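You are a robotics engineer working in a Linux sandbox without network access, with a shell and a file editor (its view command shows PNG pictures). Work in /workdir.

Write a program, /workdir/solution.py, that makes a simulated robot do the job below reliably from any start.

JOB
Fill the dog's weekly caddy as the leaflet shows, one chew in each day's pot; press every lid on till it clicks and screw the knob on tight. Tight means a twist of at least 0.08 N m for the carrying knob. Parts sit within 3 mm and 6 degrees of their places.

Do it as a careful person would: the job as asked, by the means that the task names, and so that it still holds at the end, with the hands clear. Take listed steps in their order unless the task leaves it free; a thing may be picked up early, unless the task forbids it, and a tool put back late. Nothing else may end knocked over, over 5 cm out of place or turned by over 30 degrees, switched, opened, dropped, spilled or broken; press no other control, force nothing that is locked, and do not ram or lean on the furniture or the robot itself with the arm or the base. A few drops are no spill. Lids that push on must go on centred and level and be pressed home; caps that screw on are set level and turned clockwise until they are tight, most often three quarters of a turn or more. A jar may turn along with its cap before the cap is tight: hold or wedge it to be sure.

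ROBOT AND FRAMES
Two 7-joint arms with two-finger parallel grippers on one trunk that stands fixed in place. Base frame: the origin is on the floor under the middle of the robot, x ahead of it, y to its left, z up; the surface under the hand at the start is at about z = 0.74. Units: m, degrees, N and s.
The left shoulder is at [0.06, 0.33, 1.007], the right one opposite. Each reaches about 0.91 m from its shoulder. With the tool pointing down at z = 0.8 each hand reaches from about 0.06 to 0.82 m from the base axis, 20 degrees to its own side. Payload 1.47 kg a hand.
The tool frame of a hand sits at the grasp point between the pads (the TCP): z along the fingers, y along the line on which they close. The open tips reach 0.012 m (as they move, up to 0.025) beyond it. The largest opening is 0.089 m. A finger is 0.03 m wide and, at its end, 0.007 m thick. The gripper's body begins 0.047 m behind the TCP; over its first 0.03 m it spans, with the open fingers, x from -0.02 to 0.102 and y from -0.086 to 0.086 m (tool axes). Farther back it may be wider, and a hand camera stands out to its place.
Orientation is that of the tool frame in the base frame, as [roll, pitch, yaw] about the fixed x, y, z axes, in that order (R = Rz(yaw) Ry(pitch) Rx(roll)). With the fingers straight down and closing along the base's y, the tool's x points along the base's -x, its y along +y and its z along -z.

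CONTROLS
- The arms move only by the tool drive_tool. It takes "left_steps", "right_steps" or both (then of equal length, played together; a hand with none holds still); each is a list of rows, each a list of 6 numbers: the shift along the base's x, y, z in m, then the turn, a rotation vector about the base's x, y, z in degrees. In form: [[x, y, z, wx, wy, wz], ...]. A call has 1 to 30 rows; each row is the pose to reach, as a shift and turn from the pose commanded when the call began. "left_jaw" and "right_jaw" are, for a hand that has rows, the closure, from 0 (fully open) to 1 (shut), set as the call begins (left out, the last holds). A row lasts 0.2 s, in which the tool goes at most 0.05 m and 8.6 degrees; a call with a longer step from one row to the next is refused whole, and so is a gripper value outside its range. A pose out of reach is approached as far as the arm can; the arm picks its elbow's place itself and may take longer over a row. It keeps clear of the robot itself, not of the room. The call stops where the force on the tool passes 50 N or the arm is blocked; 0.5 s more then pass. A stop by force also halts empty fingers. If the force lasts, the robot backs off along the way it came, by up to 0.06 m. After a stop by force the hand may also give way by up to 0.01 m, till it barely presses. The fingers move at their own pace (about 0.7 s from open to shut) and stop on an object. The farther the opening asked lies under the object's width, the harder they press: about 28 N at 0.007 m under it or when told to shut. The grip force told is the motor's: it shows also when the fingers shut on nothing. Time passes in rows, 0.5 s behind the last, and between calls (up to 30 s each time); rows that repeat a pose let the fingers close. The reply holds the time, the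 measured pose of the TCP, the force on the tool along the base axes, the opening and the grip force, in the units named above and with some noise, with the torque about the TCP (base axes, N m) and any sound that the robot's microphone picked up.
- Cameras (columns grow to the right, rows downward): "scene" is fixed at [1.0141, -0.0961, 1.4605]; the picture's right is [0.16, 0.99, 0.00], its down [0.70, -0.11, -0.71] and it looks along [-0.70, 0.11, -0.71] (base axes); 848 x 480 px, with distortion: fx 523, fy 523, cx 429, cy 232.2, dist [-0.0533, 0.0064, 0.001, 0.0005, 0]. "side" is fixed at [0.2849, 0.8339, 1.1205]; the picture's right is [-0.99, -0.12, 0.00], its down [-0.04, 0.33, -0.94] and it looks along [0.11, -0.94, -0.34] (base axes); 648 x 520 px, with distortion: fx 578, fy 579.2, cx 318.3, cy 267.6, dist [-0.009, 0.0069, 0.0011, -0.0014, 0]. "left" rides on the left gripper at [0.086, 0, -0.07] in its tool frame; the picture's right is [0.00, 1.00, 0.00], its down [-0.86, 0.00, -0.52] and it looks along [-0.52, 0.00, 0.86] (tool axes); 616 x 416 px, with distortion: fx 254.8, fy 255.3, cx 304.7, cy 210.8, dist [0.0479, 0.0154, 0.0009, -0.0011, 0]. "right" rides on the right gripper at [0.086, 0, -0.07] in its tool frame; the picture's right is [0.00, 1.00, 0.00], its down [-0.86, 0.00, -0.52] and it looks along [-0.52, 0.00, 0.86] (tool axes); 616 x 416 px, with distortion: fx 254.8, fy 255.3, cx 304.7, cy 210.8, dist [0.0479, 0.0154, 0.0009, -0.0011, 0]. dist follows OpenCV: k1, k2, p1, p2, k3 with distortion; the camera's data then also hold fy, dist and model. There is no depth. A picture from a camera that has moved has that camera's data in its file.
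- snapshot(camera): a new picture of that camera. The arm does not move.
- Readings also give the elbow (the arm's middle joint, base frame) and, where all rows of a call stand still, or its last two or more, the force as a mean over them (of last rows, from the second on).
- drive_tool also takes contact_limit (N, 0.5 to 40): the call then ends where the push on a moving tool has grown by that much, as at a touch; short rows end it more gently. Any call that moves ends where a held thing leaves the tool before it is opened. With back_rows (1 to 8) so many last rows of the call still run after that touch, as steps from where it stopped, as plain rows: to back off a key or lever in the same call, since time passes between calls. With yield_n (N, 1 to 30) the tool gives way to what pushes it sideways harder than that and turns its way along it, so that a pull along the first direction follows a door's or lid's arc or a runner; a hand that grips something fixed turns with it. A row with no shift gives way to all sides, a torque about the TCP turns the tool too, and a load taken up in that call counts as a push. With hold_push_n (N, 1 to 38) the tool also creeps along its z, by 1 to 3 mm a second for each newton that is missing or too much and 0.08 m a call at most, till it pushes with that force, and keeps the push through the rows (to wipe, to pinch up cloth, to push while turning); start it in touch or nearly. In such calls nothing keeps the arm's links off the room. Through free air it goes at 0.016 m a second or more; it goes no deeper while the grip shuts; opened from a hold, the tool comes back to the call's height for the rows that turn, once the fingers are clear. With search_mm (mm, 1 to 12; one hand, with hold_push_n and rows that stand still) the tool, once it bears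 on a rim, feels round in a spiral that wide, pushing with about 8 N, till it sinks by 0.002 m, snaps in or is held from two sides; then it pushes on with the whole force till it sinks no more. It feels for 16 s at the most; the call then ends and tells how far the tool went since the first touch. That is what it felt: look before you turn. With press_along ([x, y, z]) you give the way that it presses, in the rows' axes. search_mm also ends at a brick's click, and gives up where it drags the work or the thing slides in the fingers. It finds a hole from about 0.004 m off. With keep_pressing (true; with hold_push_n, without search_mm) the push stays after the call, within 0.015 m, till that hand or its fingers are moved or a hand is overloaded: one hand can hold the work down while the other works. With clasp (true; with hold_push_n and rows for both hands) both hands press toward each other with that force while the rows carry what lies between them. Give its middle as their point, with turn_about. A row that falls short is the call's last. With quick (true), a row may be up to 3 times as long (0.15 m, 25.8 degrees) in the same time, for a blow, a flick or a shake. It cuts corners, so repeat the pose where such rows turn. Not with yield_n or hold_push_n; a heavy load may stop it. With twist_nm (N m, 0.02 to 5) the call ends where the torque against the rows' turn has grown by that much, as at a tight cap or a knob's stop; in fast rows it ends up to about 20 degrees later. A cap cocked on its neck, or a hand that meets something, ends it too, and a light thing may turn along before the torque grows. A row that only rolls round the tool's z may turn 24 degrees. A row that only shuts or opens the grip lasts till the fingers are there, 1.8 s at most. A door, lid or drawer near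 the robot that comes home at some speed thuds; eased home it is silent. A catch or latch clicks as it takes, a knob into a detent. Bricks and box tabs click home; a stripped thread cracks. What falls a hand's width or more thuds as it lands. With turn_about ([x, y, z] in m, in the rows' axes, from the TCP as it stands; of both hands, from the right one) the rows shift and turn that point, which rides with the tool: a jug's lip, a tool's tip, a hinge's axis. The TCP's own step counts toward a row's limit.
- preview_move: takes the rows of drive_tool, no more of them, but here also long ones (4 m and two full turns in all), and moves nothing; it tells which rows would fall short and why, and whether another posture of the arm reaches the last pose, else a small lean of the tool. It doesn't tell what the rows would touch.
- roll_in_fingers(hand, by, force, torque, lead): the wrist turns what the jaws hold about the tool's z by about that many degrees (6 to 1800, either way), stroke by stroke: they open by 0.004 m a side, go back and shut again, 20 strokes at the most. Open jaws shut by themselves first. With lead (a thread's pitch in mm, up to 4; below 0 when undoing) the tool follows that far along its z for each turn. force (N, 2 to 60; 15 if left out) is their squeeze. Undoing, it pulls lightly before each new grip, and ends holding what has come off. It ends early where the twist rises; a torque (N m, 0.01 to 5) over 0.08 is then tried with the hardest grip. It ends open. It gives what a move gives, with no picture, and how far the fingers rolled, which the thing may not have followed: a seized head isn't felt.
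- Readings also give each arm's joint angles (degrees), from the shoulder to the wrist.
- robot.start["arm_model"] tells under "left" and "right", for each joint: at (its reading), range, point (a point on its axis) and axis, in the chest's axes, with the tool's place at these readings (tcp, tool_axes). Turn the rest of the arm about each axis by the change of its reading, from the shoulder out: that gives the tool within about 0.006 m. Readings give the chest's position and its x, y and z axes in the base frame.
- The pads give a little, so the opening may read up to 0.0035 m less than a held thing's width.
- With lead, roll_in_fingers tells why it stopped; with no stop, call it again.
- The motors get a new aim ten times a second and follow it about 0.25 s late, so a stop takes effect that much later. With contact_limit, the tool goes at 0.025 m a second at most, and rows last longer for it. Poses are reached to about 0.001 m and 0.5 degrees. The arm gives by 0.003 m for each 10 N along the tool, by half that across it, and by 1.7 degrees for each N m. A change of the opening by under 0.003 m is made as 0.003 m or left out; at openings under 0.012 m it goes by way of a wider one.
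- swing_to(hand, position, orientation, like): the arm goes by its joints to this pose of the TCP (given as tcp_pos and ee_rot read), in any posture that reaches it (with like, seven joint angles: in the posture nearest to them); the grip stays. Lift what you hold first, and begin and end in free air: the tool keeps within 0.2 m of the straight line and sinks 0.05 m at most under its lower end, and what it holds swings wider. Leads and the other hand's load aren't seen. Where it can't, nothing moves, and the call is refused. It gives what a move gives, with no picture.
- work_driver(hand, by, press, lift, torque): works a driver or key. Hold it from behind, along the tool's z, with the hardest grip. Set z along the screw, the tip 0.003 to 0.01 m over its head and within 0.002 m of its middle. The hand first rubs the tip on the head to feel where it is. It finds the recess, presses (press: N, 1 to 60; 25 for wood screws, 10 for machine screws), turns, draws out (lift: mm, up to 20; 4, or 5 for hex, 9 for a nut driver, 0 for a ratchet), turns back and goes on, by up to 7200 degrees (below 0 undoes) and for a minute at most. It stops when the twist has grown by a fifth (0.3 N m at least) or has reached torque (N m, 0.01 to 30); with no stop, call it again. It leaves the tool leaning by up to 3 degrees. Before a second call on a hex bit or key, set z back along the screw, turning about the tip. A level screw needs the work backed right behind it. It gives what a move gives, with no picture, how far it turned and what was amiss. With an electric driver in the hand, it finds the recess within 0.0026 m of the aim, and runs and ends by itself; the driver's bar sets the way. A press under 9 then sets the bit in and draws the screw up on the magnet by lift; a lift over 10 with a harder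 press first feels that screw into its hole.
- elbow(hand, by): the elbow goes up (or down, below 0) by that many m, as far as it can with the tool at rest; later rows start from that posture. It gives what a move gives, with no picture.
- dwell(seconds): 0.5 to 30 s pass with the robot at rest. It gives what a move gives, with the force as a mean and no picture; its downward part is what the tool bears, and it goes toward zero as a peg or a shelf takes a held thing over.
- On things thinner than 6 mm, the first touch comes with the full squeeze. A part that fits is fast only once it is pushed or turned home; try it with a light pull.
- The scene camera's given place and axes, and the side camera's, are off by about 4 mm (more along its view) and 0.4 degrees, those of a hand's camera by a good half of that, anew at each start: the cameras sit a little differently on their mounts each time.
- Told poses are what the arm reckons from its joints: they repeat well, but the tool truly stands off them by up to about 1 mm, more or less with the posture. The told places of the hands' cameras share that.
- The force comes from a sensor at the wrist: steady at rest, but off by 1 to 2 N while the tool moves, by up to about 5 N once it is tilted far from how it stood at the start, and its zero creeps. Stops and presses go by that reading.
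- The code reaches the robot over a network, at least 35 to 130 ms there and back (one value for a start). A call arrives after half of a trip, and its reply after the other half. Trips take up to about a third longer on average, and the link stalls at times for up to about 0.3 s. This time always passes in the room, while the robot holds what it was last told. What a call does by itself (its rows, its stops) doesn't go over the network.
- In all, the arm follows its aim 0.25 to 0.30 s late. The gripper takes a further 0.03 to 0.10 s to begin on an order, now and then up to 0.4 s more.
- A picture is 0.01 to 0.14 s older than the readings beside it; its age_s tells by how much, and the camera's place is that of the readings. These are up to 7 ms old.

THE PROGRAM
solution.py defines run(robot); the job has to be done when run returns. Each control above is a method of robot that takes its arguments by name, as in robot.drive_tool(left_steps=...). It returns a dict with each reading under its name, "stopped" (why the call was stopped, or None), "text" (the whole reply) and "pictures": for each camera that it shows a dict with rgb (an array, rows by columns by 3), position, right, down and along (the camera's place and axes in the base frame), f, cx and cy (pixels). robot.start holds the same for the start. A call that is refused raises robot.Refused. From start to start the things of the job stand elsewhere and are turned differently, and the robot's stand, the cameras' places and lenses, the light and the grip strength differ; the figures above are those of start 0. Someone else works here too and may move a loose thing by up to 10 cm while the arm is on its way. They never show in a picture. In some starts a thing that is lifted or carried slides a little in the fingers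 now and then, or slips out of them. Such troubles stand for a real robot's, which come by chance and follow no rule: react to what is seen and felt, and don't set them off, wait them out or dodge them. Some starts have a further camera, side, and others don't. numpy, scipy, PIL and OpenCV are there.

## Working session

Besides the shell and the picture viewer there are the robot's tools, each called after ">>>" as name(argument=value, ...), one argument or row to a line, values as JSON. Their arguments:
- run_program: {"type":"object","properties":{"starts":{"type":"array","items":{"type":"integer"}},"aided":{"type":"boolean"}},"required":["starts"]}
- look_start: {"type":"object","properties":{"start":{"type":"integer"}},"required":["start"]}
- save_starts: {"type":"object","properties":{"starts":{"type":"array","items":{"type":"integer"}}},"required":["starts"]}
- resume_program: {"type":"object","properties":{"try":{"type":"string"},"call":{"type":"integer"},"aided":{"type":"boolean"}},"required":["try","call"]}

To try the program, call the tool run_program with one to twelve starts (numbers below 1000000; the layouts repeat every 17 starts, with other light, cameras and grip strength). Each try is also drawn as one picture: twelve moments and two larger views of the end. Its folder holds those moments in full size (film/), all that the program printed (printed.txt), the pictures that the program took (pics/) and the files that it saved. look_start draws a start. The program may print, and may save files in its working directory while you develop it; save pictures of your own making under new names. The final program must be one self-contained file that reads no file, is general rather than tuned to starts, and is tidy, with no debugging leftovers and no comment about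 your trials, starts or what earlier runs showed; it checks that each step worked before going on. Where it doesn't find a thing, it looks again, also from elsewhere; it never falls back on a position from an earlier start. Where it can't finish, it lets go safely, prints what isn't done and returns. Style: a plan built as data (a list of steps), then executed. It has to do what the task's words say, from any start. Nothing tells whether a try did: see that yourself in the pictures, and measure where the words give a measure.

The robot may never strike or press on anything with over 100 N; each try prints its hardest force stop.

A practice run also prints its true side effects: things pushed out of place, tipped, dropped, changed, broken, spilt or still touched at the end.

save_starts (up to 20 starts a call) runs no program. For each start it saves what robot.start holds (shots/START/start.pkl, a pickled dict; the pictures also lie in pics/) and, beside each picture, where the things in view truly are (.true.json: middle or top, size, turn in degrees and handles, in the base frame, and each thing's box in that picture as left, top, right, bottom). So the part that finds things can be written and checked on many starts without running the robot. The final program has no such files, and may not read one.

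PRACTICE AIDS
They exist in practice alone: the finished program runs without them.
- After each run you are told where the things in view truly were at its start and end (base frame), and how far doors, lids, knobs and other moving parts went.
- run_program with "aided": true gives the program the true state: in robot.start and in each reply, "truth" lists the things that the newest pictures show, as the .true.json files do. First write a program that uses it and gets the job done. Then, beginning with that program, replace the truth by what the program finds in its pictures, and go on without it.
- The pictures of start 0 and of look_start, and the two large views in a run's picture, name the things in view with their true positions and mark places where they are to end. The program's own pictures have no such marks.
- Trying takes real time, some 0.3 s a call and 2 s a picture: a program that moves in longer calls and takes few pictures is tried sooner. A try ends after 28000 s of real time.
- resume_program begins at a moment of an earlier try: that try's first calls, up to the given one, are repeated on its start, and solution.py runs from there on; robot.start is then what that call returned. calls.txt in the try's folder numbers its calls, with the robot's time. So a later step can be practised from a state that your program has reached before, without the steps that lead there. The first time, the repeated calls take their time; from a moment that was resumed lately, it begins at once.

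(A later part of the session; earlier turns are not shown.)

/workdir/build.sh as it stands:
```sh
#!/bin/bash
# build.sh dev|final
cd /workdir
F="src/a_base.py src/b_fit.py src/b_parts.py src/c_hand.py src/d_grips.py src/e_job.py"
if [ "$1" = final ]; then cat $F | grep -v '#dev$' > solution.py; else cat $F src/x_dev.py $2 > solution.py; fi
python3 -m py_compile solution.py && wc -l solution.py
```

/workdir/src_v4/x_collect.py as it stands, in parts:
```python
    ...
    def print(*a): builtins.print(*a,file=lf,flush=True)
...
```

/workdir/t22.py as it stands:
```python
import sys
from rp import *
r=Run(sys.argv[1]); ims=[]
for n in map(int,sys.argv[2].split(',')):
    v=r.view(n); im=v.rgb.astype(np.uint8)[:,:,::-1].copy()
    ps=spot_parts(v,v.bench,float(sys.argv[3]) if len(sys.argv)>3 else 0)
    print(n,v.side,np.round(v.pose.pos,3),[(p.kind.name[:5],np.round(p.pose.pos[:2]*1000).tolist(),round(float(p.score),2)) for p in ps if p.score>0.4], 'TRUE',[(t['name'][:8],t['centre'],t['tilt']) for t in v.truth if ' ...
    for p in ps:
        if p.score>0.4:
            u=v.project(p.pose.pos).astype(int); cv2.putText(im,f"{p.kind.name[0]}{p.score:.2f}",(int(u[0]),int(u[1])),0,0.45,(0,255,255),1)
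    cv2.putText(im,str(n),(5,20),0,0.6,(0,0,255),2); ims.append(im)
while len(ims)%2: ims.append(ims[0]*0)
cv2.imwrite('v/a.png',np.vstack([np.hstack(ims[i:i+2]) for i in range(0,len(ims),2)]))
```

>>> run_program(
  starts=[105,106,107,110,111,113,114,116,119,120],
  aided=true,
)

```text
start 105: the program ran to its end; ended at 1060 s after 515 calls; force stops 0; side effects: none; picture: runs/018_start105/film.png
truly, at the start (base frame, m): joint chew middle [0.35, -0.069, 0.76], turned -167.0 degrees; probiotic chew middle [0.396, 0.181, 0.76], turned -179.0 degrees; salmon chew middle [0.313, 0.066, 0.76], turned -23.0 degrees; joint chew middle [0.299, -0.066, 0.76], turned 154.0 degrees; probiotic chew middle [0.281, -0.224, 0.748], turned -68.0 degrees; joint chew middle [0.495, 0.141, 0.76], turned -109.0 degrees; salmon chew middle [0.325, 0.116, 0.76], turned 168.0 degrees; window lid middle [0.525, -0.262, 0.758], turned 75.0 degrees; window lid middle [0.584, -0.38, 0.758], turned 40.0 degrees; window lid middle [0.299, -0.126, 0.758], turned 3.0 degrees; window lid middle [0.347, -0.243, 0.758], turned -47.0 degrees; window lid middle [0.355, -0.446, 0.756], turned -15.0 degrees; window lid middle [0.426, -0.452, 0.754], turned -158.0 degrees; window lid middle [0.549, 0.024, 0.758], turned 41.0 degrees; carrying knob middle [0.373, -0.331, 0.767], turned 27.0 degrees; weekly chew caddy middle [0.495, -0.12, 0.783], turned -90.0 degrees
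truly, at the end (base frame, m): joint chew middle [0.55, -0.084, 0.778], turned -171.0 degrees; probiotic chew middle [0.557, -0.14, 0.778], turned 171.0 degrees; salmon chew middle [0.503, -0.056, 0.795], turned 7.0 degrees; joint chew middle [0.299, -0.066, 0.76], turned 154.0 degrees; probiotic chew middle [0.505, -0.052, 0.778], turned -63.0 degrees; joint chew middle [0.495, 0.141, 0.76], turned -109.0 degrees; salmon chew middle [0.325, 0.116, 0.76], turned 168.0 degrees; window lid middle [0.451, -0.072, 0.791], turned 35.0 degrees; window lid middle [0.554, -0.142, 0.791], turned 34.0 degrees; window lid middle [0.55, -0.086, 0.791], turned -111.0 degrees; window lid middle [0.513, -0.18, 0.791], turned -127.0 degrees; window lid middle [0.355, -0.447, 0.755], turned -15.0 degrees; window lid middle [0.458, -0.171, 0.791], turned -102.0 degrees; window lid middle [0.43, -0.123, 0.791], turned 30.0 degrees; carrying knob middle [0.494, -0.119, 0.827], turned 44.0 degrees
Not done: press a lid on the Wed pot (the lid did not go onto its seat)

start 106: the program ran to its end; ended at 650 s after 339 calls; force stops 0; side effects: none; picture: runs/018_start106/film.png
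truly, at the start (base frame, m): joint chew middle [0.424, 0.334, 0.76], turned -168.0 degrees; probiotic chew middle [0.648, 0.16, 0.76], turned -102.0 degrees; salmon chew middle [0.421, 0.101, 0.76], turned 130.0 degrees; joint chew middle [0.459, -0.078, 0.76], turned 21.0 degrees; probiotic chew middle [0.45, 0.002, 0.76], turned 66.0 degrees; joint chew middle [0.552, 0.377, 0.748], turned -87.0 degrees; salmon chew middle [0.424, 0.228, 0.76], turned 164.0 degrees; window lid middle [0.525, -0.211, 0.758], turned -38.0 degrees; window lid middle [0.425, -0.179, 0.758], turned 134.0 degrees; window lid middle [0.675, -0.18, 0.758], turned -85.0 degrees; window lid middle [0.392, -0.273, 0.755], turned 31.0 degrees; window lid middle [0.387, -0.023, 0.755], turned -162.0 degrees; window lid middle [0.596, -0.122, 0.758], turned -94.0 degrees; window lid middle [0.616, -0.285, 0.758], turned -76.0 degrees; carrying knob middle [0.381, 0.051, 0.755], turned 58.0 degrees; chew caddy parts board middle [0.555, 0.03, 0.75], turned -90.0 degrees
truly, at the end (base frame, m): joint chew middle [0.424, 0.334, 0.76], turned -168.0 degrees; probiotic chew middle [0.648, 0.16, 0.76], turned -103.0 degrees; salmon chew middle [0.611, 0.09, 0.778], turned 180.0 degrees; joint chew middle [0.531, 0.034, 0.778], turned 3.0 degrees; probiotic chew middle [0.652, -0.002, 0.778], turned 62.0 degrees; joint chew middle [0.552, 0.377, 0.748], turned -87.0 degrees; salmon chew middle [0.424, 0.228, 0.76], turned 164.0 degrees; window lid middle [0.714, -0.003, 0.758], turned 46.0 degrees; window lid middle [0.611, 0.092, 0.791], turned 151.0 degrees; window lid middle [0.556, 0.08, 0.791], turned -108.0 degrees; window lid middle [0.61, -0.033, 0.791], turned 59.0 degrees; window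 lid middle [0.653, 0.001, 0.791], turned -73.0 degrees; window lid middle [0.532, 0.03, 0.791], turned -80.0 degrees; window lid middle [0.654, 0.057, 0.791], turned -50.0 degrees; carrying knob middle [0.596, 0.029, 0.827], turned 76.0 degrees
Not done: press a lid on the Sun pot (the left hand has no way to grip the lid)

start 107: the program ran to its end; ended at 985 s after 587 calls; force stops 0; side effects: doses knob on the floor; picture: runs/018_start107/film.png
truly, at the start (base frame, m): joint chew middle [0.517, 0.082, 0.76], turned 44.0 degrees; probiotic chew middle [0.449, 0.063, 0.76], turned -36.0 degrees; salmon chew middle [0.575, 0.015, 0.76], turned 60.0 degrees; joint chew middle [0.296, -0.22, 0.76], turned -48.0 degrees; probiotic chew middle [0.325, 0.155, 0.76], turned -117.0 degrees; joint chew middle [0.393, 0.198, 0.76], turned -119.0 degrees; salmon chew middle [0.337, 0.084, 0.76], turned 12.0 degrees; window lid middle [0.291, -0.056, 0.757], turned -26.0 degrees; window lid middle [0.505, -0.444, 0.757], turned -26.0 degrees; window lid middle [0.587, -0.35, 0.758], turned -159.0 degrees; window lid middle [0.433, -0.317, 0.758], turned 37.0 degrees; window lid middle [0.38, -0.421, 0.758], turned -46.0 degrees; window lid middle [0.29, -0.325, 0.756], turned 109.0 degrees; window lid middle [0.505, -0.277, 0.758], turned 0.0 degrees; carrying knob middle [0.327, -0.133, 0.767], turned -175.0 degrees; weekly chew caddy middle [0.495, -0.12, 0.783], turned -90.0 degrees
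truly, at the end (base frame, m): joint chew middle [0.552, -0.09, 0.778], turned 96.0 degrees; probiotic chew middle [0.458, -0.069, 0.778], turned 38.0 degrees; salmon chew middle [0.575, 0.015, 0.76], turned 60.0 degrees; joint chew middle [0.263, -0.232, 0.748], turned -121.0 degrees; probiotic chew middle [0.554, -0.151, 0.778], turned -85.0 degrees; joint chew middle [0.393, 0.198, 0.76], turned -119.0 degrees; salmon chew middle [0.337, 0.084, 0.76], turned 12.0 degrees; window lid middle [0.552, -0.149, 0.791], turned 15.0 degrees; window lid middle [0.474, -0.12, 0.793], turned 79.0 degrees; window lid middle [0.509, -0.058, 0.791], turned -74.0 degrees; window lid middle [0.455, -0.07, 0.791], turned 61.0 degrees; window lid middle [0.552, -0.093, 0.791], turned -5.0 degrees; window lid middle [0.508, -0.183, 0.791], turned 100.0 degrees; window lid middle [0.43, -0.12, 0.791], turned 14.0 degrees; carrying knob middle [-0.245, -0.723, 0.016], turned 48.0 degrees
Not done: press a lid on the Sun pot (the lid is no longer where it was)
Not done: screw the knob on tight (the knob is no longer where it was)

start 110: the program ran to its end; ended at 1108 s after 670 calls; force stops 0; side effects: none; picture: runs/018_start110/film.png
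truly, at the start (base frame, m): joint chew middle [0.429, -0.034, 0.76], turned -171.0 degrees; probiotic chew middle [0.319, 0.158, 0.748], turned 66.0 degrees; salmon chew middle [0.568, 0.084, 0.76], turned -55.0 degrees; joint chew middle [0.359, -0.054, 0.76], turned -21.0 degrees; probiotic chew middle [0.439, 0.016, 0.76], turned -113.0 degrees; joint chew middle [0.319, -0.257, 0.748], turned 87.0 degrees; salmon chew middle [0.382, 0.029, 0.76], turned -92.0 degrees; window lid middle [0.395, -0.316, 0.758], turned -23.0 degrees; window lid middle [0.485, -0.275, 0.758], turned -90.0 degrees; window lid middle [0.653, -0.266, 0.758], turned -24.0 degrees; window lid middle [0.569, -0.426, 0.758], turned -8.0 degrees; window lid middle [0.571, -0.272, 0.758], turned 97.0 degrees; window lid middle [0.652, -0.37, 0.758], turned 56.0 degrees; window lid middle [0.623, 0.021, 0.758], turned 176.0 degrees; carrying knob middle [0.392, -0.102, 0.767], turned -127.0 degrees; weekly chew caddy middle [0.545, -0.12, 0.783], turned -90.0 degrees
truly, at the end (base frame, m): joint chew middle [0.603, -0.091, 0.778], turned 174.0 degrees; probiotic chew middle [0.319, 0.158, 0.748], turned 66.0 degrees; salmon chew middle [0.568, 0.084, 0.76], turned -55.0 degrees; joint chew middle [0.56, -0.179, 0.778], turned -138.0 degrees; probiotic chew middle [0.606, -0.149, 0.778], turned 147.0 degrees; joint chew middle [0.319, -0.257, 0.748], turned 87.0 degrees; salmon chew middle [0.382, 0.029, 0.76], turned -92.0 degrees; window lid middle [0.559, -0.057, 0.791], turned -20.0 degrees; window lid middle [0.603, -0.091, 0.791], turned -79.0 degrees; window lid middle [0.505, -0.069, 0.791], turned -135.0 degrees; window lid middle [0.542, -0.095, 0.792], turned 136.0 degrees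; window lid middle [0.481, -0.119, 0.791], turned 112.0 degrees; window lid middle [0.603, -0.147, 0.791], turned -30.0 degrees; window lid middle [0.56, -0.182, 0.791], turned 129.0 degrees; carrying knob middle [0.57, -0.089, 0.799], turned -157.0 degrees
Not done: press a lid on the Sun pot (the lid is no longer where it was)
Not done: screw the knob on tight (the knob is no longer where it was)

start 111: the program ran to its end; ended at 1595 s after 784 calls; force stops 0; side effects: none; picture: runs/018_start111/film.png
truly, at the start (base frame, m): joint chew middle [0.455, 0.179, 0.76], turned 94.0 degrees; probiotic chew middle [0.35, -0.073, 0.76], turned 101.0 degrees; salmon chew middle [0.494, 0.289, 0.76], turned -168.0 degrees; joint chew middle [0.492, 0.183, 0.76], turned 62.0 degrees; probiotic chew middle [0.577, 0.239, 0.76], turned 144.0 degrees; joint chew middle [0.389, 0.293, 0.76], turned -39.0 degrees; salmon chew middle [0.535, 0.177, 0.76], turned -119.0 degrees; window lid middle [0.585, 0.119, 0.758], turned 122.0 degrees; window lid middle [0.391, -0.203, 0.758], turned -87.0 degrees; window lid middle [0.638, -0.217, 0.758], turned -78.0 degrees; window lid middle [0.337, -0.32, 0.755], turned 68.0 degrees; window lid middle [0.547, -0.234, 0.758], turned 161.0 degrees; window lid middle [0.637, -0.321, 0.758], turned 43.0 degrees; window lid middle [0.482, -0.307, 0.758], turned -166.0 degrees; carrying knob middle [0.597, 0.186, 0.767], turned 161.0 degrees; weekly chew caddy middle [0.545, -0.02, 0.783], turned -90.0 degrees
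truly, at the end (base frame, m): joint chew middle [0.605, 0.007, 0.778], turned 120.0 degrees; probiotic chew middle [0.35, -0.073, 0.76], turned 101.0 degrees; salmon chew middle [0.509, -0.071, 0.778], turned -177.0 degrees; joint chew middle [0.564, -0.079, 0.778], turned 2.0 degrees; probiotic chew middle [0.577, 0.239, 0.76], turned 144.0 degrees; joint chew middle [0.389, 0.293, 0.76], turned -39.0 degrees; salmon chew middle [0.427, -0.05, 0.76], turned 1.0 degrees; window lid middle [0.482, -0.023, 0.791], turned 124.0 degrees; window lid middle [0.557, 0.043, 0.791], turned -67.0 degrees; window lid middle [0.543, -0.179, 0.758], turned 30.0 degrees; window lid middle [0.521, -0.02, 0.792], turned 102.0 degrees; window lid middle [0.504, 0.028, 0.791], turned -172.0 degrees; window lid middle [0.605, -0.045, 0.791], turned 20.0 degrees; window lid middle [0.602, 0.01, 0.791], turned -137.0 degrees; carrying knob middle [0.546, -0.02, 0.827], turned 132.0 degrees
Not done: press a lid on the Sat pot (the lid did not go onto its seat)
Not done: press a lid on the Sun pot (the lid did not go onto its seat)

start 113: the program ran to its end; ended at 991 s after 572 calls; force stops 0; side effects: none; picture: runs/018_start113/film.png
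truly, at the start (base frame, m): joint chew middle [0.281, 0.292, 0.749], turned 40.0 degrees; probiotic chew middle [0.298, 0.113, 0.76], turned -109.0 degrees; salmon chew middle [0.454, 0.258, 0.76], turned -101.0 degrees; joint chew middle [0.519, 0.177, 0.76], turned 50.0 degrees; probiotic chew middle [0.382, 0.136, 0.76], turned 76.0 degrees; joint chew middle [0.571, 0.152, 0.76], turned -28.0 degrees; salmon chew middle [0.55, 0.11, 0.76], turned -162.0 degrees; window lid middle [0.34, 0.055, 0.758], turned 16.0 degrees; window lid middle [0.286, -0.207, 0.755], turned -25.0 degrees; window lid middle [0.419, -0.157, 0.758], turned 171.0 degrees; window lid middle [0.591, -0.233, 0.758], turned 57.0 degrees; window lid middle [0.431, -0.331, 0.758], turned -102.0 degrees; window lid middle [0.51, -0.316, 0.758], turned 28.0 degrees; window lid middle [0.469, 0.112, 0.758], turned -15.0 degrees; carrying knob middle [0.587, -0.167, 0.767], turned 72.0 degrees; weekly chew caddy middle [0.495, -0.02, 0.783], turned -90.0 degrees
truly, at the end (base frame, m): joint chew middle [0.281, 0.292, 0.749], turned 40.0 degrees; probiotic chew middle [0.298, 0.113, 0.76], turned -109.0 degrees; salmon chew middle [0.458, -0.071, 0.778], turned 35.0 degrees; joint chew middle [0.519, 0.177, 0.76], turned 50.0 degrees; probiotic chew middle [0.551, -0.043, 0.778], turned -145.0 degrees; joint chew middle [0.571, 0.152, 0.76], turned -28.0 degrees; salmon chew middle [0.509, 0.043, 0.778], turned 151.0 degrees; window lid middle [0.455, 0.03, 0.791], turned 27.0 degrees; window lid middle [0.469, -0.029, 0.79], turned 145.0 degrees; window lid middle [0.505, -0.047, 0.788], turned 21.0 degrees; window lid middle [0.509, 0.044, 0.791], turned 91.0 degrees; window lid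 middle [0.554, -0.045, 0.791], turned -86.0 degrees; window lid middle [0.553, 0.011, 0.791], turned 55.0 degrees; window lid middle [0.432, -0.021, 0.791], turned -28.0 degrees; carrying knob middle [0.496, -0.019, 0.827], turned 88.0 degrees
Not done: press a lid on the Sat pot (the lid is no longer where it was)
Not done: press a lid on the Sun pot (the lid is no longer where it was)

start 114: the program ran to its end; ended at 1244 s after 698 calls; force stops 0; side effects: none; picture: runs/018_start114/film.png
truly, at the start (base frame, m): joint chew middle [0.642, 0.148, 0.76], turned 65.0 degrees; probiotic chew middle [0.428, 0.285, 0.76], turned 54.0 degrees; salmon chew middle [0.578, 0.189, 0.76], turned 68.0 degrees; joint chew middle [0.431, -0.112, 0.76], turned 20.0 degrees; probiotic chew middle [0.522, 0.331, 0.76], turned -74.0 degrees; joint chew middle [0.414, 0.164, 0.76], turned 82.0 degrees; salmon chew middle [0.428, 0.124, 0.76], turned -109.0 degrees; window lid middle [0.445, 0.07, 0.758], turned 134.0 degrees; window lid middle [0.494, -0.139, 0.758], turned 150.0 degrees; window lid middle [0.524, -0.3, 0.754], turned -1.0 degrees; window lid middle [0.431, -0.286, 0.758], turned -89.0 degrees; window lid middle [0.698, -0.181, 0.758], turned -15.0 degrees; window lid middle [0.617, -0.256, 0.758], turned -91.0 degrees; window lid middle [0.571, -0.118, 0.758], turned 82.0 degrees; carrying knob middle [0.381, -0.015, 0.755], turned 114.0 degrees; chew caddy parts board middle [0.555, 0.03, 0.75], turned -90.0 degrees
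truly, at the end (base frame, m): joint chew middle [0.642, 0.149, 0.76], turned 65.0 degrees; probiotic chew middle [0.555, 0.08, 0.778], turned -1.0 degrees; salmon chew middle [0.558, -0.019, 0.778], turned 72.0 degrees; joint chew middle [0.431, -0.112, 0.76], turned 20.0 degrees; probiotic chew middle [0.653, 0.003, 0.778], turned -90.0 degrees; joint chew middle [0.414, 0.164, 0.76], turned 82.0 degrees; salmon chew middle [0.428, 0.124, 0.76], turned -109.0 degrees; window lid middle [0.531, 0.03, 0.791], turned 119.0 degrees; window lid middle [0.61, -0.032, 0.791], turned 146.0 degrees; window lid middle [0.653, 0.003, 0.791], turned -12.0 degrees; window lid middle [0.652, 0.059, 0.791], turned -64.0 degrees; window lid middle [0.607, 0.044, 0.792], turned -46.0 degrees; window lid middle [0.609, 0.093, 0.791], turned -43.0 degrees; window lid middle [0.555, 0.08, 0.791], turned 91.0 degrees; carrying knob middle [0.595, 0.03, 0.827], turned 130.0 degrees
Not done: press a lid on the Sun pot (the lid is no longer where it was)

start 116: the program ran to its end; ended at 741 s after 420 calls; force stops 0; side effects: none; picture: runs/018_start116/film.png
truly, at the start (base frame, m): joint chew middle [0.373, 0.051, 0.748], turned -52.0 degrees; probiotic chew middle [0.575, 0.257, 0.76], turned -52.0 degrees; salmon chew middle [0.602, 0.31, 0.76], turned -99.0 degrees; joint chew middle [0.66, 0.235, 0.76], turned 74.0 degrees; probiotic chew middle [0.514, 0.367, 0.748], turned -29.0 degrees; joint chew middle [0.409, 0.215, 0.76], turned -150.0 degrees; salmon chew middle [0.441, 0.025, 0.76], turned -111.0 degrees; window lid middle [0.412, -0.224, 0.758], turned 170.0 degrees; window lid middle [0.529, -0.158, 0.758], turned 2.0 degrees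; window lid middle [0.678, -0.099, 0.758], turned 97.0 degrees; window lid middle [0.486, -0.241, 0.758], turned 96.0 degrees; window lid middle [0.682, -0.173, 0.758], turned -61.0 degrees; window lid middle [0.592, -0.286, 0.758], turned -170.0 degrees; window lid middle [0.597, -0.188, 0.758], turned -84.0 degrees; carrying knob middle [0.415, -0.083, 0.767], turned -127.0 degrees; chew caddy parts board middle [0.555, 0.03, 0.75], turned -90.0 degrees
truly, at the end (base frame, m): joint chew middle [0.373, 0.051, 0.748], turned -52.0 degrees; probiotic chew middle [0.553, 0.082, 0.778], turned -69.0 degrees; salmon chew middle [0.602, 0.31, 0.76], turned -99.0 degrees; joint chew middle [0.649, 0.06, 0.778], turned -158.0 degrees; probiotic chew middle [0.654, 0.006, 0.778], turned -141.0 degrees; joint chew middle [0.409, 0.215, 0.76], turned -150.0 degrees; salmon chew middle [0.441, 0.025, 0.76], turned -111.0 degrees; window lid middle [0.58, 0.013, 0.793], turned 166.0 degrees; window lid middle [0.553, 0.08, 0.791], turned 6.0 degrees; window lid middle [0.531, 0.029, 0.791], turned 114.0 degrees; window lid middle [0.654, 0.006, 0.791], turned 102.0 degrees; window lid middle [0.652, 0.061, 0.791], turned -47.0 degrees; window lid middle [0.612, -0.031, 0.791], turned -156.0 degrees; window lid middle [0.607, 0.094, 0.791], turned -66.0 degrees; carrying knob middle [0.701, 0.173, 0.769], turned -124.0 degrees
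Not done: press a lid on the Sun pot (the lid is no longer where it was)
Not done: screw the knob on tight (the knob is no longer where it was)

start 119: the program ran to its end; ended at 1079 s after 632 calls; force stops 0; side effects: doses lid0 on the floor; picture: runs/018_start119/film.png
truly, at the start (base frame, m): joint chew middle [0.369, -0.041, 0.76], turned -76.0 degrees; probiotic chew middle [0.355, 0.233, 0.76], turned 16.0 degrees; salmon chew middle [0.459, 0.323, 0.76], turned 117.0 degrees; joint chew middle [0.369, 0.194, 0.76], turned -116.0 degrees; probiotic chew middle [0.552, 0.197, 0.76], turned 98.0 degrees; joint chew middle [0.342, 0.332, 0.76], turned 69.0 degrees; salmon chew middle [0.28, -0.008, 0.749], turned 96.0 degrees; window lid middle [0.297, -0.267, 0.758], turned -113.0 degrees; window lid middle [0.48, -0.285, 0.758], turned 24.0 degrees; window lid middle [0.289, 0.048, 0.755], turned -92.0 degrees; window lid middle [0.366, -0.267, 0.758], turned -177.0 degrees; window lid middle [0.563, -0.188, 0.758], turned 177.0 degrees; window lid middle [0.446, -0.139, 0.758], turned 102.0 degrees; window lid middle [0.288, -0.099, 0.755], turned -133.0 degrees; carrying knob middle [0.522, 0.253, 0.767], turned 82.0 degrees; weekly chew caddy middle [0.495, 0.03, 0.783], turned -90.0 degrees
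truly, at the end (base frame, m): joint chew middle [0.461, 0.017, 0.778], turned -127.0 degrees; probiotic chew middle [0.355, 0.233, 0.76], turned 16.0 degrees; salmon chew middle [0.459, 0.323, 0.76], turned 117.0 degrees; joint chew middle [0.553, 0.06, 0.778], turned -81.0 degrees; probiotic chew middle [0.554, 0.003, 0.778], turned 93.0 degrees; joint chew middle [0.512, -0.034, 0.778], turned 53.0 degrees; salmon chew middle [0.28, -0.008, 0.749], turned 96.0 degrees; window lid middle [0.498, -0.317, 0.006], turned -119.0 degrees; window lid middle [0.509, 0.093, 0.791], turned 60.0 degrees; window lid middle [0.51, -0.032, 0.791], turned -33.0 degrees; window lid middle [0.553, 0.058, 0.791], turned -106.0 degrees; window lid middle [0.455, 0.08, 0.791], turned 171.0 degrees; window lid middle [0.431, 0.03, 0.791], turned 116.0 degrees; window lid middle [0.553, 0.003, 0.791], turned -72.0 degrees; carrying knob middle [0.457, -0.021, 0.794], turned 180.0 degrees
Not done: press a lid on the Sun pot (the lid is no longer where it was)
Not done: screw the knob on tight (the right hand fell short of its goal)

start 120: the program ran to its end; ended at 1280 s after 638 calls; force stops 1, the hardest at 50 N; side effects: none; picture: runs/018_start120/film.png
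truly, at the start (base frame, m): joint chew middle [0.424, 0.219, 0.76], turned -15.0 degrees; probiotic chew middle [0.336, 0.278, 0.748], turned 10.0 degrees; salmon chew middle [0.287, 0.232, 0.76], turned -88.0 degrees; joint chew middle [0.297, -0.191, 0.76], turned 83.0 degrees; probiotic chew middle [0.254, 0.121, 0.76], turned 87.0 degrees; joint chew middle [0.332, 0.133, 0.76], turned -22.0 degrees; salmon chew middle [0.326, 0.086, 0.76], turned -174.0 degrees; window lid middle [0.236, 0.063, 0.755], turned 37.0 degrees; window lid middle [0.43, -0.31, 0.758], turned 90.0 degrees; window lid middle [0.295, -0.268, 0.758], turned 125.0 degrees; window lid middle [0.416, -0.393, 0.757], turned -19.0 degrees; window lid middle [0.492, -0.375, 0.758], turned 2.0 degrees; window lid middle [0.302, -0.366, 0.758], turned 8.0 degrees; window lid middle [0.301, -0.113, 0.758], turned 108.0 degrees; carrying knob middle [0.459, 0.163, 0.767], turned 123.0 degrees; weekly chew caddy middle [0.445, -0.07, 0.783], turned -90.0 degrees
truly, at the end (base frame, m): joint chew middle [0.424, 0.219, 0.76], turned -15.0 degrees; probiotic chew middle [0.409, -0.02, 0.778], turned 25.0 degrees; salmon chew middle [0.409, -0.12, 0.778], turned -126.0 degrees; joint chew middle [0.297, -0.191, 0.76], turned 83.0 degrees; probiotic chew middle [0.633, 0.146, 0.748], turned 98.0 degrees; joint chew middle [0.332, 0.133, 0.76], turned -22.0 degrees; salmon chew middle [0.458, -0.01, 0.778], turned -157.0 degrees; window lid middle [0.406, -0.119, 0.791], turned 25.0 degrees; window lid middle [0.406, -0.019, 0.791], turned 129.0 degrees; window lid middle [0.504, -0.097, 0.791], turned 129.0 degrees; window lid middle [0.425, -0.25, 0.758], turned -133.0 degrees; window lid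 middle [0.46, -0.007, 0.791], turned 77.0 degrees; window lid middle [0.503, -0.041, 0.791], turned 49.0 degrees; window lid middle [0.382, -0.069, 0.791], turned 140.0 degrees; carrying knob middle [0.446, -0.069, 0.827], turned -41.0 degrees
Not done: press a lid on the Sat pot (the lid did not go onto its seat)
```

```bash
cd /workdir && ./build.sh final; for s in 105 106 107 110 111 113 114 116 119 120; do echo == $s; grep -E "INJECT|SETBACK" runs/018_start$s/log.txt | sed -E 's/^\[[0-9]+ [0-9]+s p([0-9]+)\] /p\1 /; s/Setback//; s/SETBACK/S/; s/press a lid on the/lid/; s/put a (\w+) chew in the/\1/; s/screw the knob on tight/knob/' | grep -v "has slipped out" | awk '{k=$0; sub(/^p[0-9]+ /,"",k); if(k==last){n++} else {if(last!="")print first, (n>1?"x" n:""); first=$0; last=k; n=1}} END{print first,(n>1?"x" n:"")}' | cut -c1-130; done
```

```text
1649 solution.py
== 105
p12 INJECT joint chew at lift [-144.6, 52.0, 125.0] 
p21 INJECT probiotic chew moving [-49.4, 20.4, 125.5] 
p40 INJECT lid moving [105.9, 58.2, 124.9] 
p45 S lid Wed pot ('the lid did not go onto its seat') x3
p53 INJECT lid at lift [-118.3, 99.5, 124.4] 
p58 S lid Wed pot ('the lid did not go onto its seat') x7
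p90 INJECT knob at lift [-121.3, -212.6, 125.1] 
p94 INJECT knob at seat [0.2, -1.1, 137.2] 
p98 S knob ('the knob has fallen onto the stud') 
== 106
p12 INJECT joint chew at seat [-64.2, 0.5, 125.0] 
p19 INJECT salmon chew at seat [14.3, 62.5, 124.5] 
p28 INJECT lid moving [20.6, 5.9, 125.4] 
p41 INJECT lid at seat [18.3, -61.8, 124.3] 
p48 S lid Sun pot ('the right hand has no way to grip the lid') 
p49 S lid Sun pot ('the left hand has no way to grip the lid') 
p50 S lid Sun pot ('the right hand has no way to grip the lid') 
p51 S lid Sun pot ('the left hand has no way to grip the lid') 
p52 S lid Sun pot ('the right hand has no way to grip the lid') 
p53 S lid Sun pot ('the left hand has no way to grip the lid') 
p54 S lid Sun pot ('the right hand has no way to grip the lid') 
p55 S lid Sun pot ('the left hand has no way to grip the lid') 
p56 S lid Sun pot ('the right hand has no way to grip the lid') 
p57 S lid Sun pot ('the left hand has no way to grip the lid') 
p59 S lid Sun pot ('the right hand has no way to grip the lid') 
p60 S lid Sun pot ('the left hand has no way to grip the lid') 
p62 INJECT knob at lift [-215.5, 21.0, 124.7] 
p66 INJECT knob moving [45.9, 0.2, 137.2] 
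== 107
p12 INJECT joint chew at lift [-199.0, -100.2, 124.6] 
p21 INJECT probiotic chew at seat [-38.9, 49.6, 124.5] 
p37 INJECT lid at seat [15.3, 62.8, 125.1] 
p50 INJECT lid moving [-98.2, 51.5, 125.0] 
p70 S lid Sun pot ('the lid is no longer where it was') x12
p164 INJECT knob at lift [-167.1, -12.2, 124.7] 
p168 INJECT knob moving [-3.5, -7.9, 138.1] 
p171 S knob ('the knob is no longer where it was') x10
== 110
p12 INJECT joint chew at lift [-116.7, 86.7, 125.6] 
p22 INJECT joint chew moving [8.8, 13.7, 124.8] 
p43 INJECT lid at seat [13.7, 63.0, 124.4] 
p56 INJECT lid moving [-43.0, -22.5, 125.0] 
p73 S lid Sun pot ('the lid is no longer where it was') x12
p198 INJECT knob moving [74.0, 87.4, 137.7] 
p203 S knob ('the right hand has no way to grip the knob') 
p207 S knob ('the fingers met something before they were round the knob') 
p210 S knob ('the left hand has no way to grip the knob') 
p211 S knob ('the knob is no longer where it was') x2
p212 S knob ('the right hand fell short of its goal') 
p213 S knob ('the knob is no longer where it was') x5
== 111
p12 INJECT joint chew at seat [57.6, 27.7, 125.5] 
p23 INJECT salmon chew moving [-11.1, -1.3, 123.6] 
p38 INJECT lid at lift [92.6, -197.0, 125.2] 
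p53 INJECT lid moving [34.4, -17.9, 125.0] 
p58 S lid Sat pot ('the fingers missed the lid') 
p65 S lid Sat pot ('the lid did not go onto its seat') x10
p95 S lid Sun pot ('the lid did not go onto its seat') x12
p130 INJECT knob at lift [50.6, 205.5, 124.7] 
p134 S knob ('the knob has moved') 
p136 INJECT knob moving [-11.3, -95.2, 137.3] 
== 113
p12 INJECT probiotic chew at seat [57.4, -27.4, 125.1] 
p19 INJECT salmon chew moving [-25.9, -3.5, 125.4] 
p34 INJECT lid moving [-27.3, -39.4, 125.8] 
p37 S lid Wed pot ('the lid is no longer where it was') 
p50 INJECT lid moving [-82.9, -10.7, 124.7] 
p53 S lid Sat pot ('the lid is no longer where it was') x11
p96 S lid Sun pot ('the lid is no longer where it was') x12
p169 INJECT knob moving [-28.8, -30.4, 138.1] 
p173 INJECT knob moving [6.4, 62.4, 137.1] 
== 114
p12 INJECT probiotic chew at seat [-39.5, 50.8, 124.5] 
p22 INJECT salmon chew at seat [-40.2, -50.3, 124.7] 
p31 INJECT lid moving [36.5, -15.4, 125.7] 
p36 S lid Wed pot ('the right hand fell short of its goal') x2
p42 S lid Wed pot ('the left hand fell short of its goal') 
p44 INJECT lid moving [-7.8, -29.3, 124.0] 
p48 S lid Wed pot ('the fingers met something before they were round the lid') x2
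p53 S lid Wed pot ('the lid did not go onto its seat') 
p64 S lid Sat pot ('the fingers met something before they were round the lid') x3
p78 S lid Sun pot ('the lid is no longer where it was') x12
p199 S knob ('the knob is no longer where it was') x2
p202 INJECT knob at seat [0.1, 0.5, 137.6] 
p207 S knob ('the knob has fallen onto the stud') 
== 116
p12 INJECT joint chew moving [-43.1, -95.0, 124.9] 
p23 INJECT probiotic chew at seat [-40.2, 50.2, 124.4] 
p39 INJECT lid at lift [1.1, -218.7, 125.4] 
p52 INJECT lid moving [24.8, 9.5, 125.0] 
p64 S lid Sun pot ('the lid is no longer where it was') x12
p102 INJECT knob moving [-34.8, 2.7, 137.5] 
p106 S knob ('the knob has moved') 
p108 S knob ('the left hand has no way to grip the knob') 
p109 S knob ('the knob is no longer where it was') x9
== 119
p12 INJECT joint chew moving [32.9, 49.3, 125.2] 
p16 S joint Thu pot ('the right hand has no way to grip the joint chew') 
p18 S joint Thu pot ('the left hand has no way to grip the joint chew') 
p26 INJECT joint chew at seat [14.7, -61.9, 124.6] 
p39 INJECT lid at seat [14.5, 62.2, 124.8] 
p52 INJECT lid at lift [-198.9, -296.6, 125.1] 
p69 S lid Sun pot ('the lid is no longer where it was') x12
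p180 INJECT knob at lift [26.9, 222.3, 124.9] 
p186 INJECT knob moving [-116.4, -58.6, 137.2] 
p190 S knob ('the knob has moved') 
p191 S knob ('the knob is no longer where it was') x8
p198 S knob ('the right hand fell short of its goal') 
== 120
p12 INJECT probiotic chew moving [-13.1, 1.8, 124.9] 
p21 INJECT salmon chew at seat [14.1, 62.5, 124.3] 
p37 INJECT lid at seat [14.3, 62.1, 125.2] 
p50 INJECT lid moving [67.4, -35.0, 125.3] 
p55 S lid Sat pot ('the lid did not go onto its seat') x11
p88 S lid Sun pot ('the lid did not go onto its seat') x4
p100 S lid Sun pot ('the fingers missed the lid') 
p105 INJECT knob at lift [12.6, 232.6, 124.9] 
p109 INJECT knob moving [16.6, 37.9, 137.8] 
p112 S knob ('the left hand has no way to grip the knob') 
```

```bash
cd /workdir && awk '/p50\] INJECT/{f=1} f' runs/018_start120/log.txt | grep -vE "refit|hover|closed" | cut -c1-210 | head -32; echo ...; grep -n -B8 -A6 "50 N\|force on" runs/018_start120/log.txt | cut -c1-260 | head -40; python3 t22.py 018_start120 51,52,55,99
```

```text
[229 381s p50] INJECT lid moving [67.4, -35.0, 125.3]
[231 384s p50] SETBACK press a lid on the Sat pot Setback('the lid has slipped out')
[233 387s p51] on caddy []
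[236 393s p52] on caddy []
[238 395s p53] above lid <[517.4, 21.0, 757.2] ax[0.0, 0.0] h0.0> 0.7634 [err [-1.6, 1.0, -0.8] tilt 180 yaw -85]
[240 400s p54] grip right True 2.723 <[517.4, 21.0, 777.1] ax[0.0, 0.0] h45.0> <[458.1, -131.6, 811.1] ax[0.0, 0.0] h12.7> 187.5 166.2
[246 409s p55] held <[-0.3, -0.6, 20.2] ax[3.5, 0.0] h45.1> 0.7016 prior <[0.4, -0.0, 20.2] ax[0.2, 0.0] h45.0> true [[1.6, -0.1, 19.3] tilt 179 yaw -118] 0.0441
[248 412s p55] touch [0.5, 0.6, 8.3] [0.2 -0.3 0.3] []
[250 430s p55] search [0.3, -0.1, 8.5] <[458.2, -132.3, 819.4] ax[0.3, 0.4] h12.5> [-0.5 0.3 2.4] []
[250 430s p55] SETBACK press a lid on the Sat pot Setback('the lid did not go onto its seat')
[257 443s p56] above lid <[464.1, -229.6, 757.2] ax[0.0, 0.0] h0.0> 0.7692 [err [-1.9, 0.4, -0.8] tilt 180 yaw -131]
[259 448s p57] grip right True 0.401 <[464.1, -229.6, 777.1] ax[0.0, 0.0] h-0.0> <[457.9, -131.9, 811.1] ax[0.0, 0.0] h12.8> 166 166.3
[265 456s p58] held <[-1.3, -0.0, 20.0] ax[4.0, 0.0] h-0.1> 0.7177 prior <[-0.7, 0.0, 20.0] ax[0.3, 0.0] h-0.1> true [[0.5, 0.9, 19.2] tilt 179 yaw -118] 0.0441
[267 459s p58] touch [0.4, 0.1, 8.5] [-0.3 -0.3 0.1] []
[269 478s p58] search [-0.1, 0.2, 8.3] <[459.0, -131.6, 818.9] ax[0.8, 0.1] h12.6> [0.8 0.4 2.1] []
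[269 478s p58] SETBACK press a lid on the Sat pot Setback('the lid did not go onto its seat')
[276 491s p59] above lid <[464.0, -229.7, 757.2] ax[0.0, 0.0] h0.0> 0.7786 [err [-1.0, 0.3, -0.8] tilt 180 yaw -131]
[278 495s p60] grip right True 0.4012 <[464.0, -229.7, 777.1] ax[0.0, 0.0] h-0.0> <[458.3, -132.0, 811.1] ax[0.0, 0.0] h12.8> 166 166.3
[284 503s p61] held <[-0.5, -0.3, 19.7] ax[3.9, -0.0] h-0.1> 0.752 prior <[0.0, 0.0, 19.7] ax[-0.1, -0.0] h-0.1> true [[1.4, 0.1, 19.3] tilt 180 yaw -119] 0.0441
[286 506s p61] touch [0.1, 0.2, 8.4] [0.2 -0.3 -0.1] []
[288 525s p61] search [-0.7, -0.5, 8.2] <[458.0, -132.5, 818.8] ax[-0.0, 0.0] h12.7> [0.8 0.3 1.9] []
[288 525s p61] SETBACK press a lid on the Sat pot Setback('the lid did not go onto its seat')
[295 538s p62] above lid <[464.4, -229.5, 757.2] ax[0.0, 0.0] h0.0> 0.7557 [err [-1.6, 0.5, -0.8] tilt 180 yaw -132]
[297 542s p63] grip right True 0.4009 <[464.4, -229.6, 777.1] ax[0.0, 0.0] h-0.0> <[458.4, -131.9, 811.1] ax[0.0, 0.0] h12.8> 166 166.3
[303 550s p64] held <[-0.5, -0.5, 19.9] ax[3.1, 0.0] h0.1> 0.728 prior <[-0.2, -0.0, 19.9] ax[-0.1, 0.0] h0.1> true [[1.9, 0.7, 19.1] tilt 180 yaw -119] 0.0441
[305 553s p64] touch [0.3, -0.0, 8.4] [0.1 0.1 0] []
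[307 572s p64] search [0.2, 0.4, 8.7] <[458.7, -131.5, 819.2] ax[0.0, -0.1] h12.7> [1.1 0.2 2.3] []
[307 572s p64] SETBACK press a lid on the Sat pot Setback('the lid did not go onto its seat')
[314 585s p65] above lid <[464.4, -230.3, 757.2] ax[0.0, 0.0] h0.0> 0.7692 [err [-1.6, 0.7, -0.8] tilt 180 yaw -132]
[316 589s p66] grip right True 0.4007 <[464.5, -230.3, 777.1] ax[0.0, 0.0] h-0.0> <[458.1, -131.7, 811.1] ax[0.0, 0.0] h12.8> 166.1 166.3
[322 597s p67] held <[-1.1, -0.3, 19.9] ax[3.8, 0.0] h0.3> 0.728 prior <[-0.2, 0.0, 19.9] ax[0.1, 0.0] h0.3> true [[0.6, 0.5, 19.1] tilt 180 yaw -120] 0.0441
[324 600s p67] touch [0.3, 0.3, 8.1] [0.2 -0.1 0.2] []
...
260-[512 1049s p97] held <[-0.9, -0.5, 20.8] ax[3.0, -0.0] h119.8> 0.7417 prior <[0.3, 0.0, 20.8] ax[0.2, -0.0] h119.8> true [[-1.8, 0.3, 20.3] tilt 180 yaw -112] 0.0425
261-[512 1049s p97] refit <[444.4, -69.2, 739.7] ax[0.0, 0.0] h0.2>
262-[514 1051s p97] touch [0.7, -0.3, 8.3] [0 0 0.4] []
263-[516 1070s p97] search [1.2, -0.6, 8.7] <[405.8, -119.6, 820.4] ax[-0.3, -0.3] h141.6> [0.1 0 0.6] []
264-[516 1070s p97] SETBACK press a lid on the Sun pot Setback('the lid did not go onto its seat')
265-[523 1080s p98] above lid <[423.6, -250.3, 757.2] ax[0.0, 0.0] h0.0> 0.7557 [err [-1.4, 0.7, -0.8] tilt 180 yaw -133]
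266-[525 1082s p99] hover lid <[423.5, -250.3, 757.2] ax[0.0, 0.0] h0.0> 0.6629 [err [-1.5, 0.7, -0.8] tilt 180 yaw -133]
267-[525 1082s p99] grip right True 0.4108 <[423.5, -250.3, 777.1] ax[0.0, 0.0] h120.0> <[404.6, -119.4, 811.1] ax[0.0, 0.0] h141.6> 287.6 290.1
268:[528 1086s p99] NOTE drive_tool stopped in row 1 (right hand): the force on the tool passed its limit at 50 N (the readings are from after the stop); the commanded pose is now the measured one None
269-[528 1086s p99] closed 0.0425 13.6 [-0.8 -0.2 3.4] <[-0.5, -0.0, 20.8] ax[-0.0, 0.0] h120.0>
270-[531 1090s p100] held <[2.0, -0.4, 20.8] ax[-5.2, 0.0] h119.9> 0.1949 prior <[-0.5, -0.0, 20.8] ax[-0.0, 0.0] h120.0> true [[49.0, 25.6, 72.8] tilt 0 yaw 140] 0.0429
271-[531 1090s p100] refit <[444.4, -68.9, 739.6] ax[0.0, 0.0] h0.2>
272-[533 1094s p100] touch [0.1, 0.1, -6.5] [0 -0.1 0.4] []
273-[537 1100s p100] laid <[404.7, -119.0, 821.5] ax[0.0, 0.0] h136.5> [0.8, -0.1, -3.1] [-0.3 -0.5 3.1] [16.8 2.6 14.5 141.6 -1 35.9 -104.4]
274-[538 1102s p100] press 20 <[407.0, -117.2, 818.0] ax[0.0, -0.4] h136.4> [1.3 0.9 15.4] 0.0308 []
275-[539 1104s p100] press 29 <[408.2, -116.5, 817.6] ax[0.0, 0.0] h136.5> [-0.1 1.6 26.5] 0.0293 []
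276-[540 1106s p100] press 38 <[409.2, -115.1, 815.7] ax[-0.1, -0.5] h136.4> [-0.7 -1.1 38.4] 0.0316 []
277-[541 1107s p100] NOTE drive_tool stopped in row 4 (right hand): the held thing left the tool; the commanded pose is now the measured one None
278-[541 1107s p100] press 3 <[405.0, -119.7, 818.4] ax[-0.6, -0.4] h136.3> [-0.6 -0.8 2] 0.03 []
279:[542 1110s p100] press hard <[407.4, -116.8, 818.1] ax[-1.0, -1.2] h136.3> [-0.8 -0.8 2.3] 0.03 [] stopped in row 11 (right hand): the force on the tool changed by as much as was asked; the commanded pose now lies on the row's line, as far along as the too
280-[543 1111s p100] press 2 <[407.9, -116.5, 818.1] ax[-0.9, -1.1] h136.3> [0.2 -0.2 0.8] 0.03 []
281-[547 1117s p100] closed 0.0367 0 [-0.1 -0.1 0.2] <[-0.0, 0.0, 20.4] ax[-0.2, 0.0] h141.5>
282-[548 1119s p100] SETBACK press a lid on the Sun pot Setback('the fingers missed the lid')
283-[552 1128s p101] above lid <[233.8, 62.9, 755.2] ax[-21.6, 0.2] h0.2> 1 [err [-1.2, -0.1, 1.2] tilt 23 yaw 36]
284-[554 1133s p102] hover lid <[233.9, 62.9, 753.6] ax[-22.4, -1.0] h0.0> 1 [err [-1.1, -0.1, -0.4] tilt 23 yaw 36]
285-[554 1133s p102] grip left True 2.689 <[228.3, 61.3, 772.7] ax[17.1, 4.0] h-30.5> <[406.8, -120.4, 811.0] ax[-4.7, 3.7] h-38.4> 208.8 194
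51 right [ 0.457 -0.091  0.992] [('joint', [295.0, -192.0], 0.98), ('lid', [238.0, 61.0], 0.8), ('lid', [520.0, 24.0], 0.65), ('knob', [199.0, -165.0], 0.44), ('knob', [456.0, 164.0], 0.82)] TRUE [('carrying', [0.459, 0.163, 0.767], 0)]
52 right [ 0.429 -0.046  0.993] [('joint', [295.0, -192.0], 0.97), ('lid', [522.0, 24.0], 0.79)] TRUE [('carrying', [0.459, 0.163, 0.767], 0)]
55 right [ 0.538 -0.113  0.934] [('lid', [350.0, -168.0], 0.48)] TRUE [('carrying', [0.459, 0.163, 0.767], 0)]
99 right [ 0.383 -0.177  0.897] [('lid', [425.0, -256.0], 0.63)] TRUE [('carrying', [0.459, 0.163, 0.767], 0)]
```

View /workdir/v/a.png

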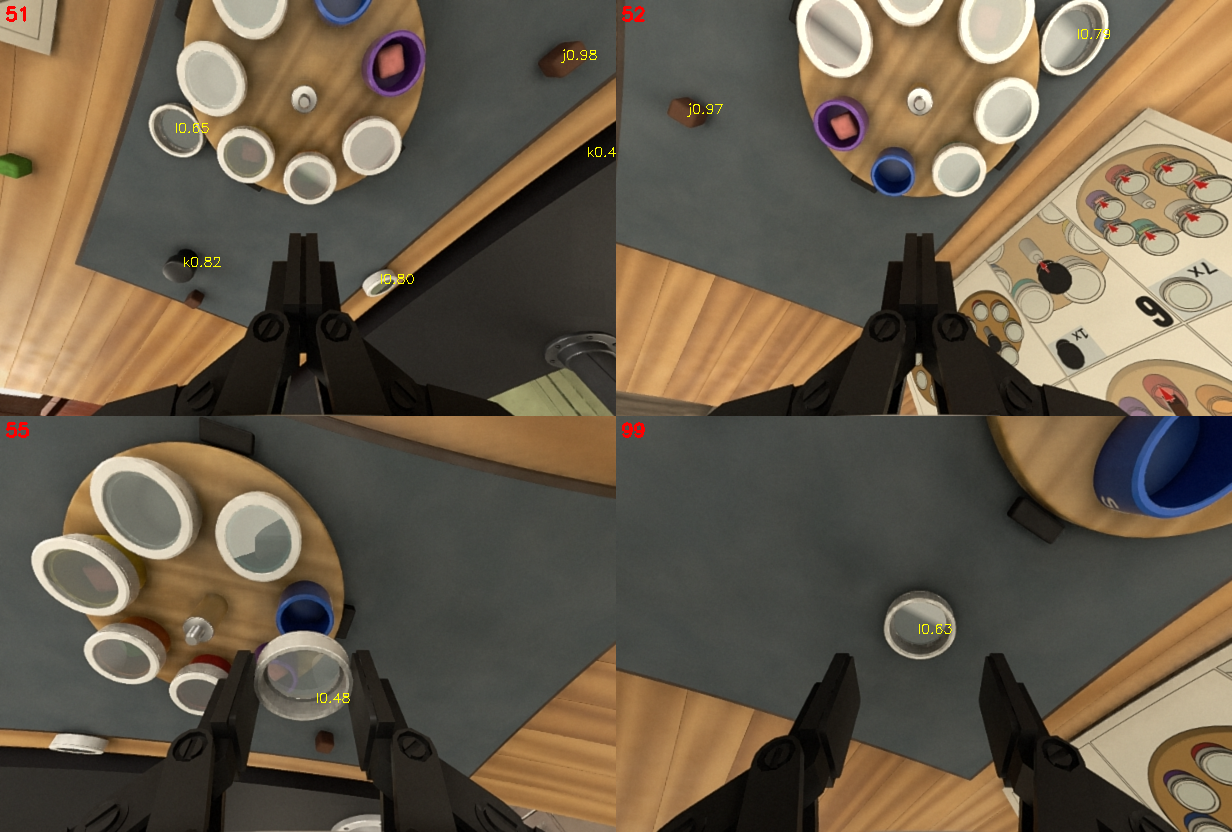

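```bash
cd /workdir && sed -n '/^52[5-9] /p;/^530 /p' runs/018_start120/replies.txt | cut -c1-330; cat > t24.py <<'E'
import re,glob,ast,collections
import numpy as np
rows=[]
for d in sorted(glob.glob('runs/01[57]_*')):
    jaw={}
    for l in open(d+'/replies.txt'):
        m=re.match(r'(\d+) (\w+) (\w+) (\{.*?\}) (\[.*?\]) (\[.*?\]) (\[.*?\]) (\[.*?\]) ([\d.e-]+) ([\d.e-]+)',l)
        if not m: continue
        k=ast.literal_eval(m[4]); side=m[3]
        if side+'_jaw' in k: jaw[side]=0.0888*(1-k[side+'_jaw'])
        if m[2]=='roll_in_fingers': jaw[side]=1
        op,f=float(m[9]),float(m[10])
        for w in (0.017,0.044,0.0334):
            if abs(jaw.get(side,1)-(w-0.007))<1e-4 and -0.0045<op-w<0.0075: rows.append((f,w,op,d[5:],m[1]))
rows.sort(); print(len(rows),rows[:8])
E
python3 t24.py
```

```text
526 drive_tool right {'right_jaw': 0.34684684684684697} [0.4232, -0.2513, 0.802] [180.0, 0.0, 120.0] [0.1, 0.0, 0.3] [0.02, 0.0, -0.02] 0.0577 0.0 [7.3, -0.4, 5.0, 148.9, 0.1, 31.5, -107.8] None None
527 drive_tool right {'contact_limit': 5} [0.424, -0.2495, 0.777] [180.0, 0.0, 120.0] [0.0, 0.0, 0.3] [0.01, -0.01, -0.02] 0.0577 0.0 [7.3, 4.3, 5.0, 149.2, -0.8, 26.6, -106.9] None None
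528 drive_tool right {'right_jaw': 0.5833333333333334} [0.4241, -0.2494, 0.778] [179.8, 0.0, 120.0] [-0.8, -0.2, 3.4] [0.07, -0.03, -0.02] 0.0425 13.6 [7.3, 4.0, 5.1, 149.2, -0.7, 26.6, -107.1] stopped in row 1 (right hand): the force on the tool passed its limit at 50 N (the readings are from after the stop); the commanded pose
529 drive_tool right {} [0.4237, -0.2505, 0.792] [179.9, -0.1, 120.0] [-0.1, -0.1, 0.2] [0.03, -0.02, -0.03] 0.0429 0.0 [7.2, 1.5, 5.1, 149.1, -0.1, 29.3, -107.7] None None
530 drive_tool right {} [0.4046, -0.1189, 0.8642] [-179.7, 0.3, 141.8] [-0.1, -0.2, 0.1] [0.04, -0.02, -0.03] 0.0429 0.0 [17.3, -3.6, 14.3, 139.2, 0.8, 44.4, -110.8] None None
2061 [(1.1, 0.017, 0.0168, '017_start206', '126'), (12.1, 0.017, 0.0171, '015_start118', '172'), (12.2, 0.017, 0.0171, '015_start118', '39'), (12.3, 0.017, 0.0168, '015_start118', '112'), (12.4, 0.017, 0.0168, '015_start118', '90'), (12.4, 0.017, 0.0171, '015_start118', '174'), (12.5, 0.017, 0.0168, '015_start118', '129'), (12.5, 0.017, 0.0168, '015_start118', '66')]
```

```bash
cd /workdir && sed -n '/^12[4-8] /p' runs/017_start206/replies.txt | cut -c1-260; echo; cat runs/01[3578]_*/replies.txt | grep "_jaw" | grep -v "None None$" | grep -v "None snap$" | sed -E 's/.*\] (stopped|None)/\1/; s/row [0-9]+//; s/\((left|right) hand\)//' | cut -c1-110 | sort | uniq -c
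```

```text
124 drive_tool left {'contact_limit': 5} [0.3957, 0.2387, 0.7866] [-179.9, 0.3, -126.5] [-0.4, -0.3, 0.1] [0.05, -0.05, 0.0] 0.0307 0.0 [-24.2, -2.0, 39.9, 154.1, 2.3, 27.3, -112.8] None None
125 drive_tool left {'left_jaw': 0.8873873873873874} [0.3957, 0.2386, 0.7866] [-179.9, 0.3, -127.0] [-0.3, -0.4, 0.3] [0.06, -0.06, 0.01] 0.0168 17.3 [-24.1, -2.0, 39.9, 154.1, 2.3, 27.3, -113.4] None None
126 drive_tool left {} [0.3958, 0.2384, 0.8018] [-179.9, -0.2, -126.7] [-0.2, -0.2, -0.3] [0.04, -0.03, 0.0] 0.0168 1.1 [-23.0, -5.6, 39.2, 153.5, 7.1, 31.0, -116.9] None None
127 drive_tool left {} [0.5534, -0.0478, 0.8651] [-179.9, 0.2, -90.2] [-0.2, -0.3, 0.1] [0.05, -0.02, 0.0] 0.0168 17.9 [10.2, 40.8, 37.3, 84.4, -26.5, 63.7, -37.6] None None

      6 None thud
      1 None thud, thud, thud
      1 stopped in  : the force on the tool passed its limit at 50 N (the readings are from after the stop); the comma
```

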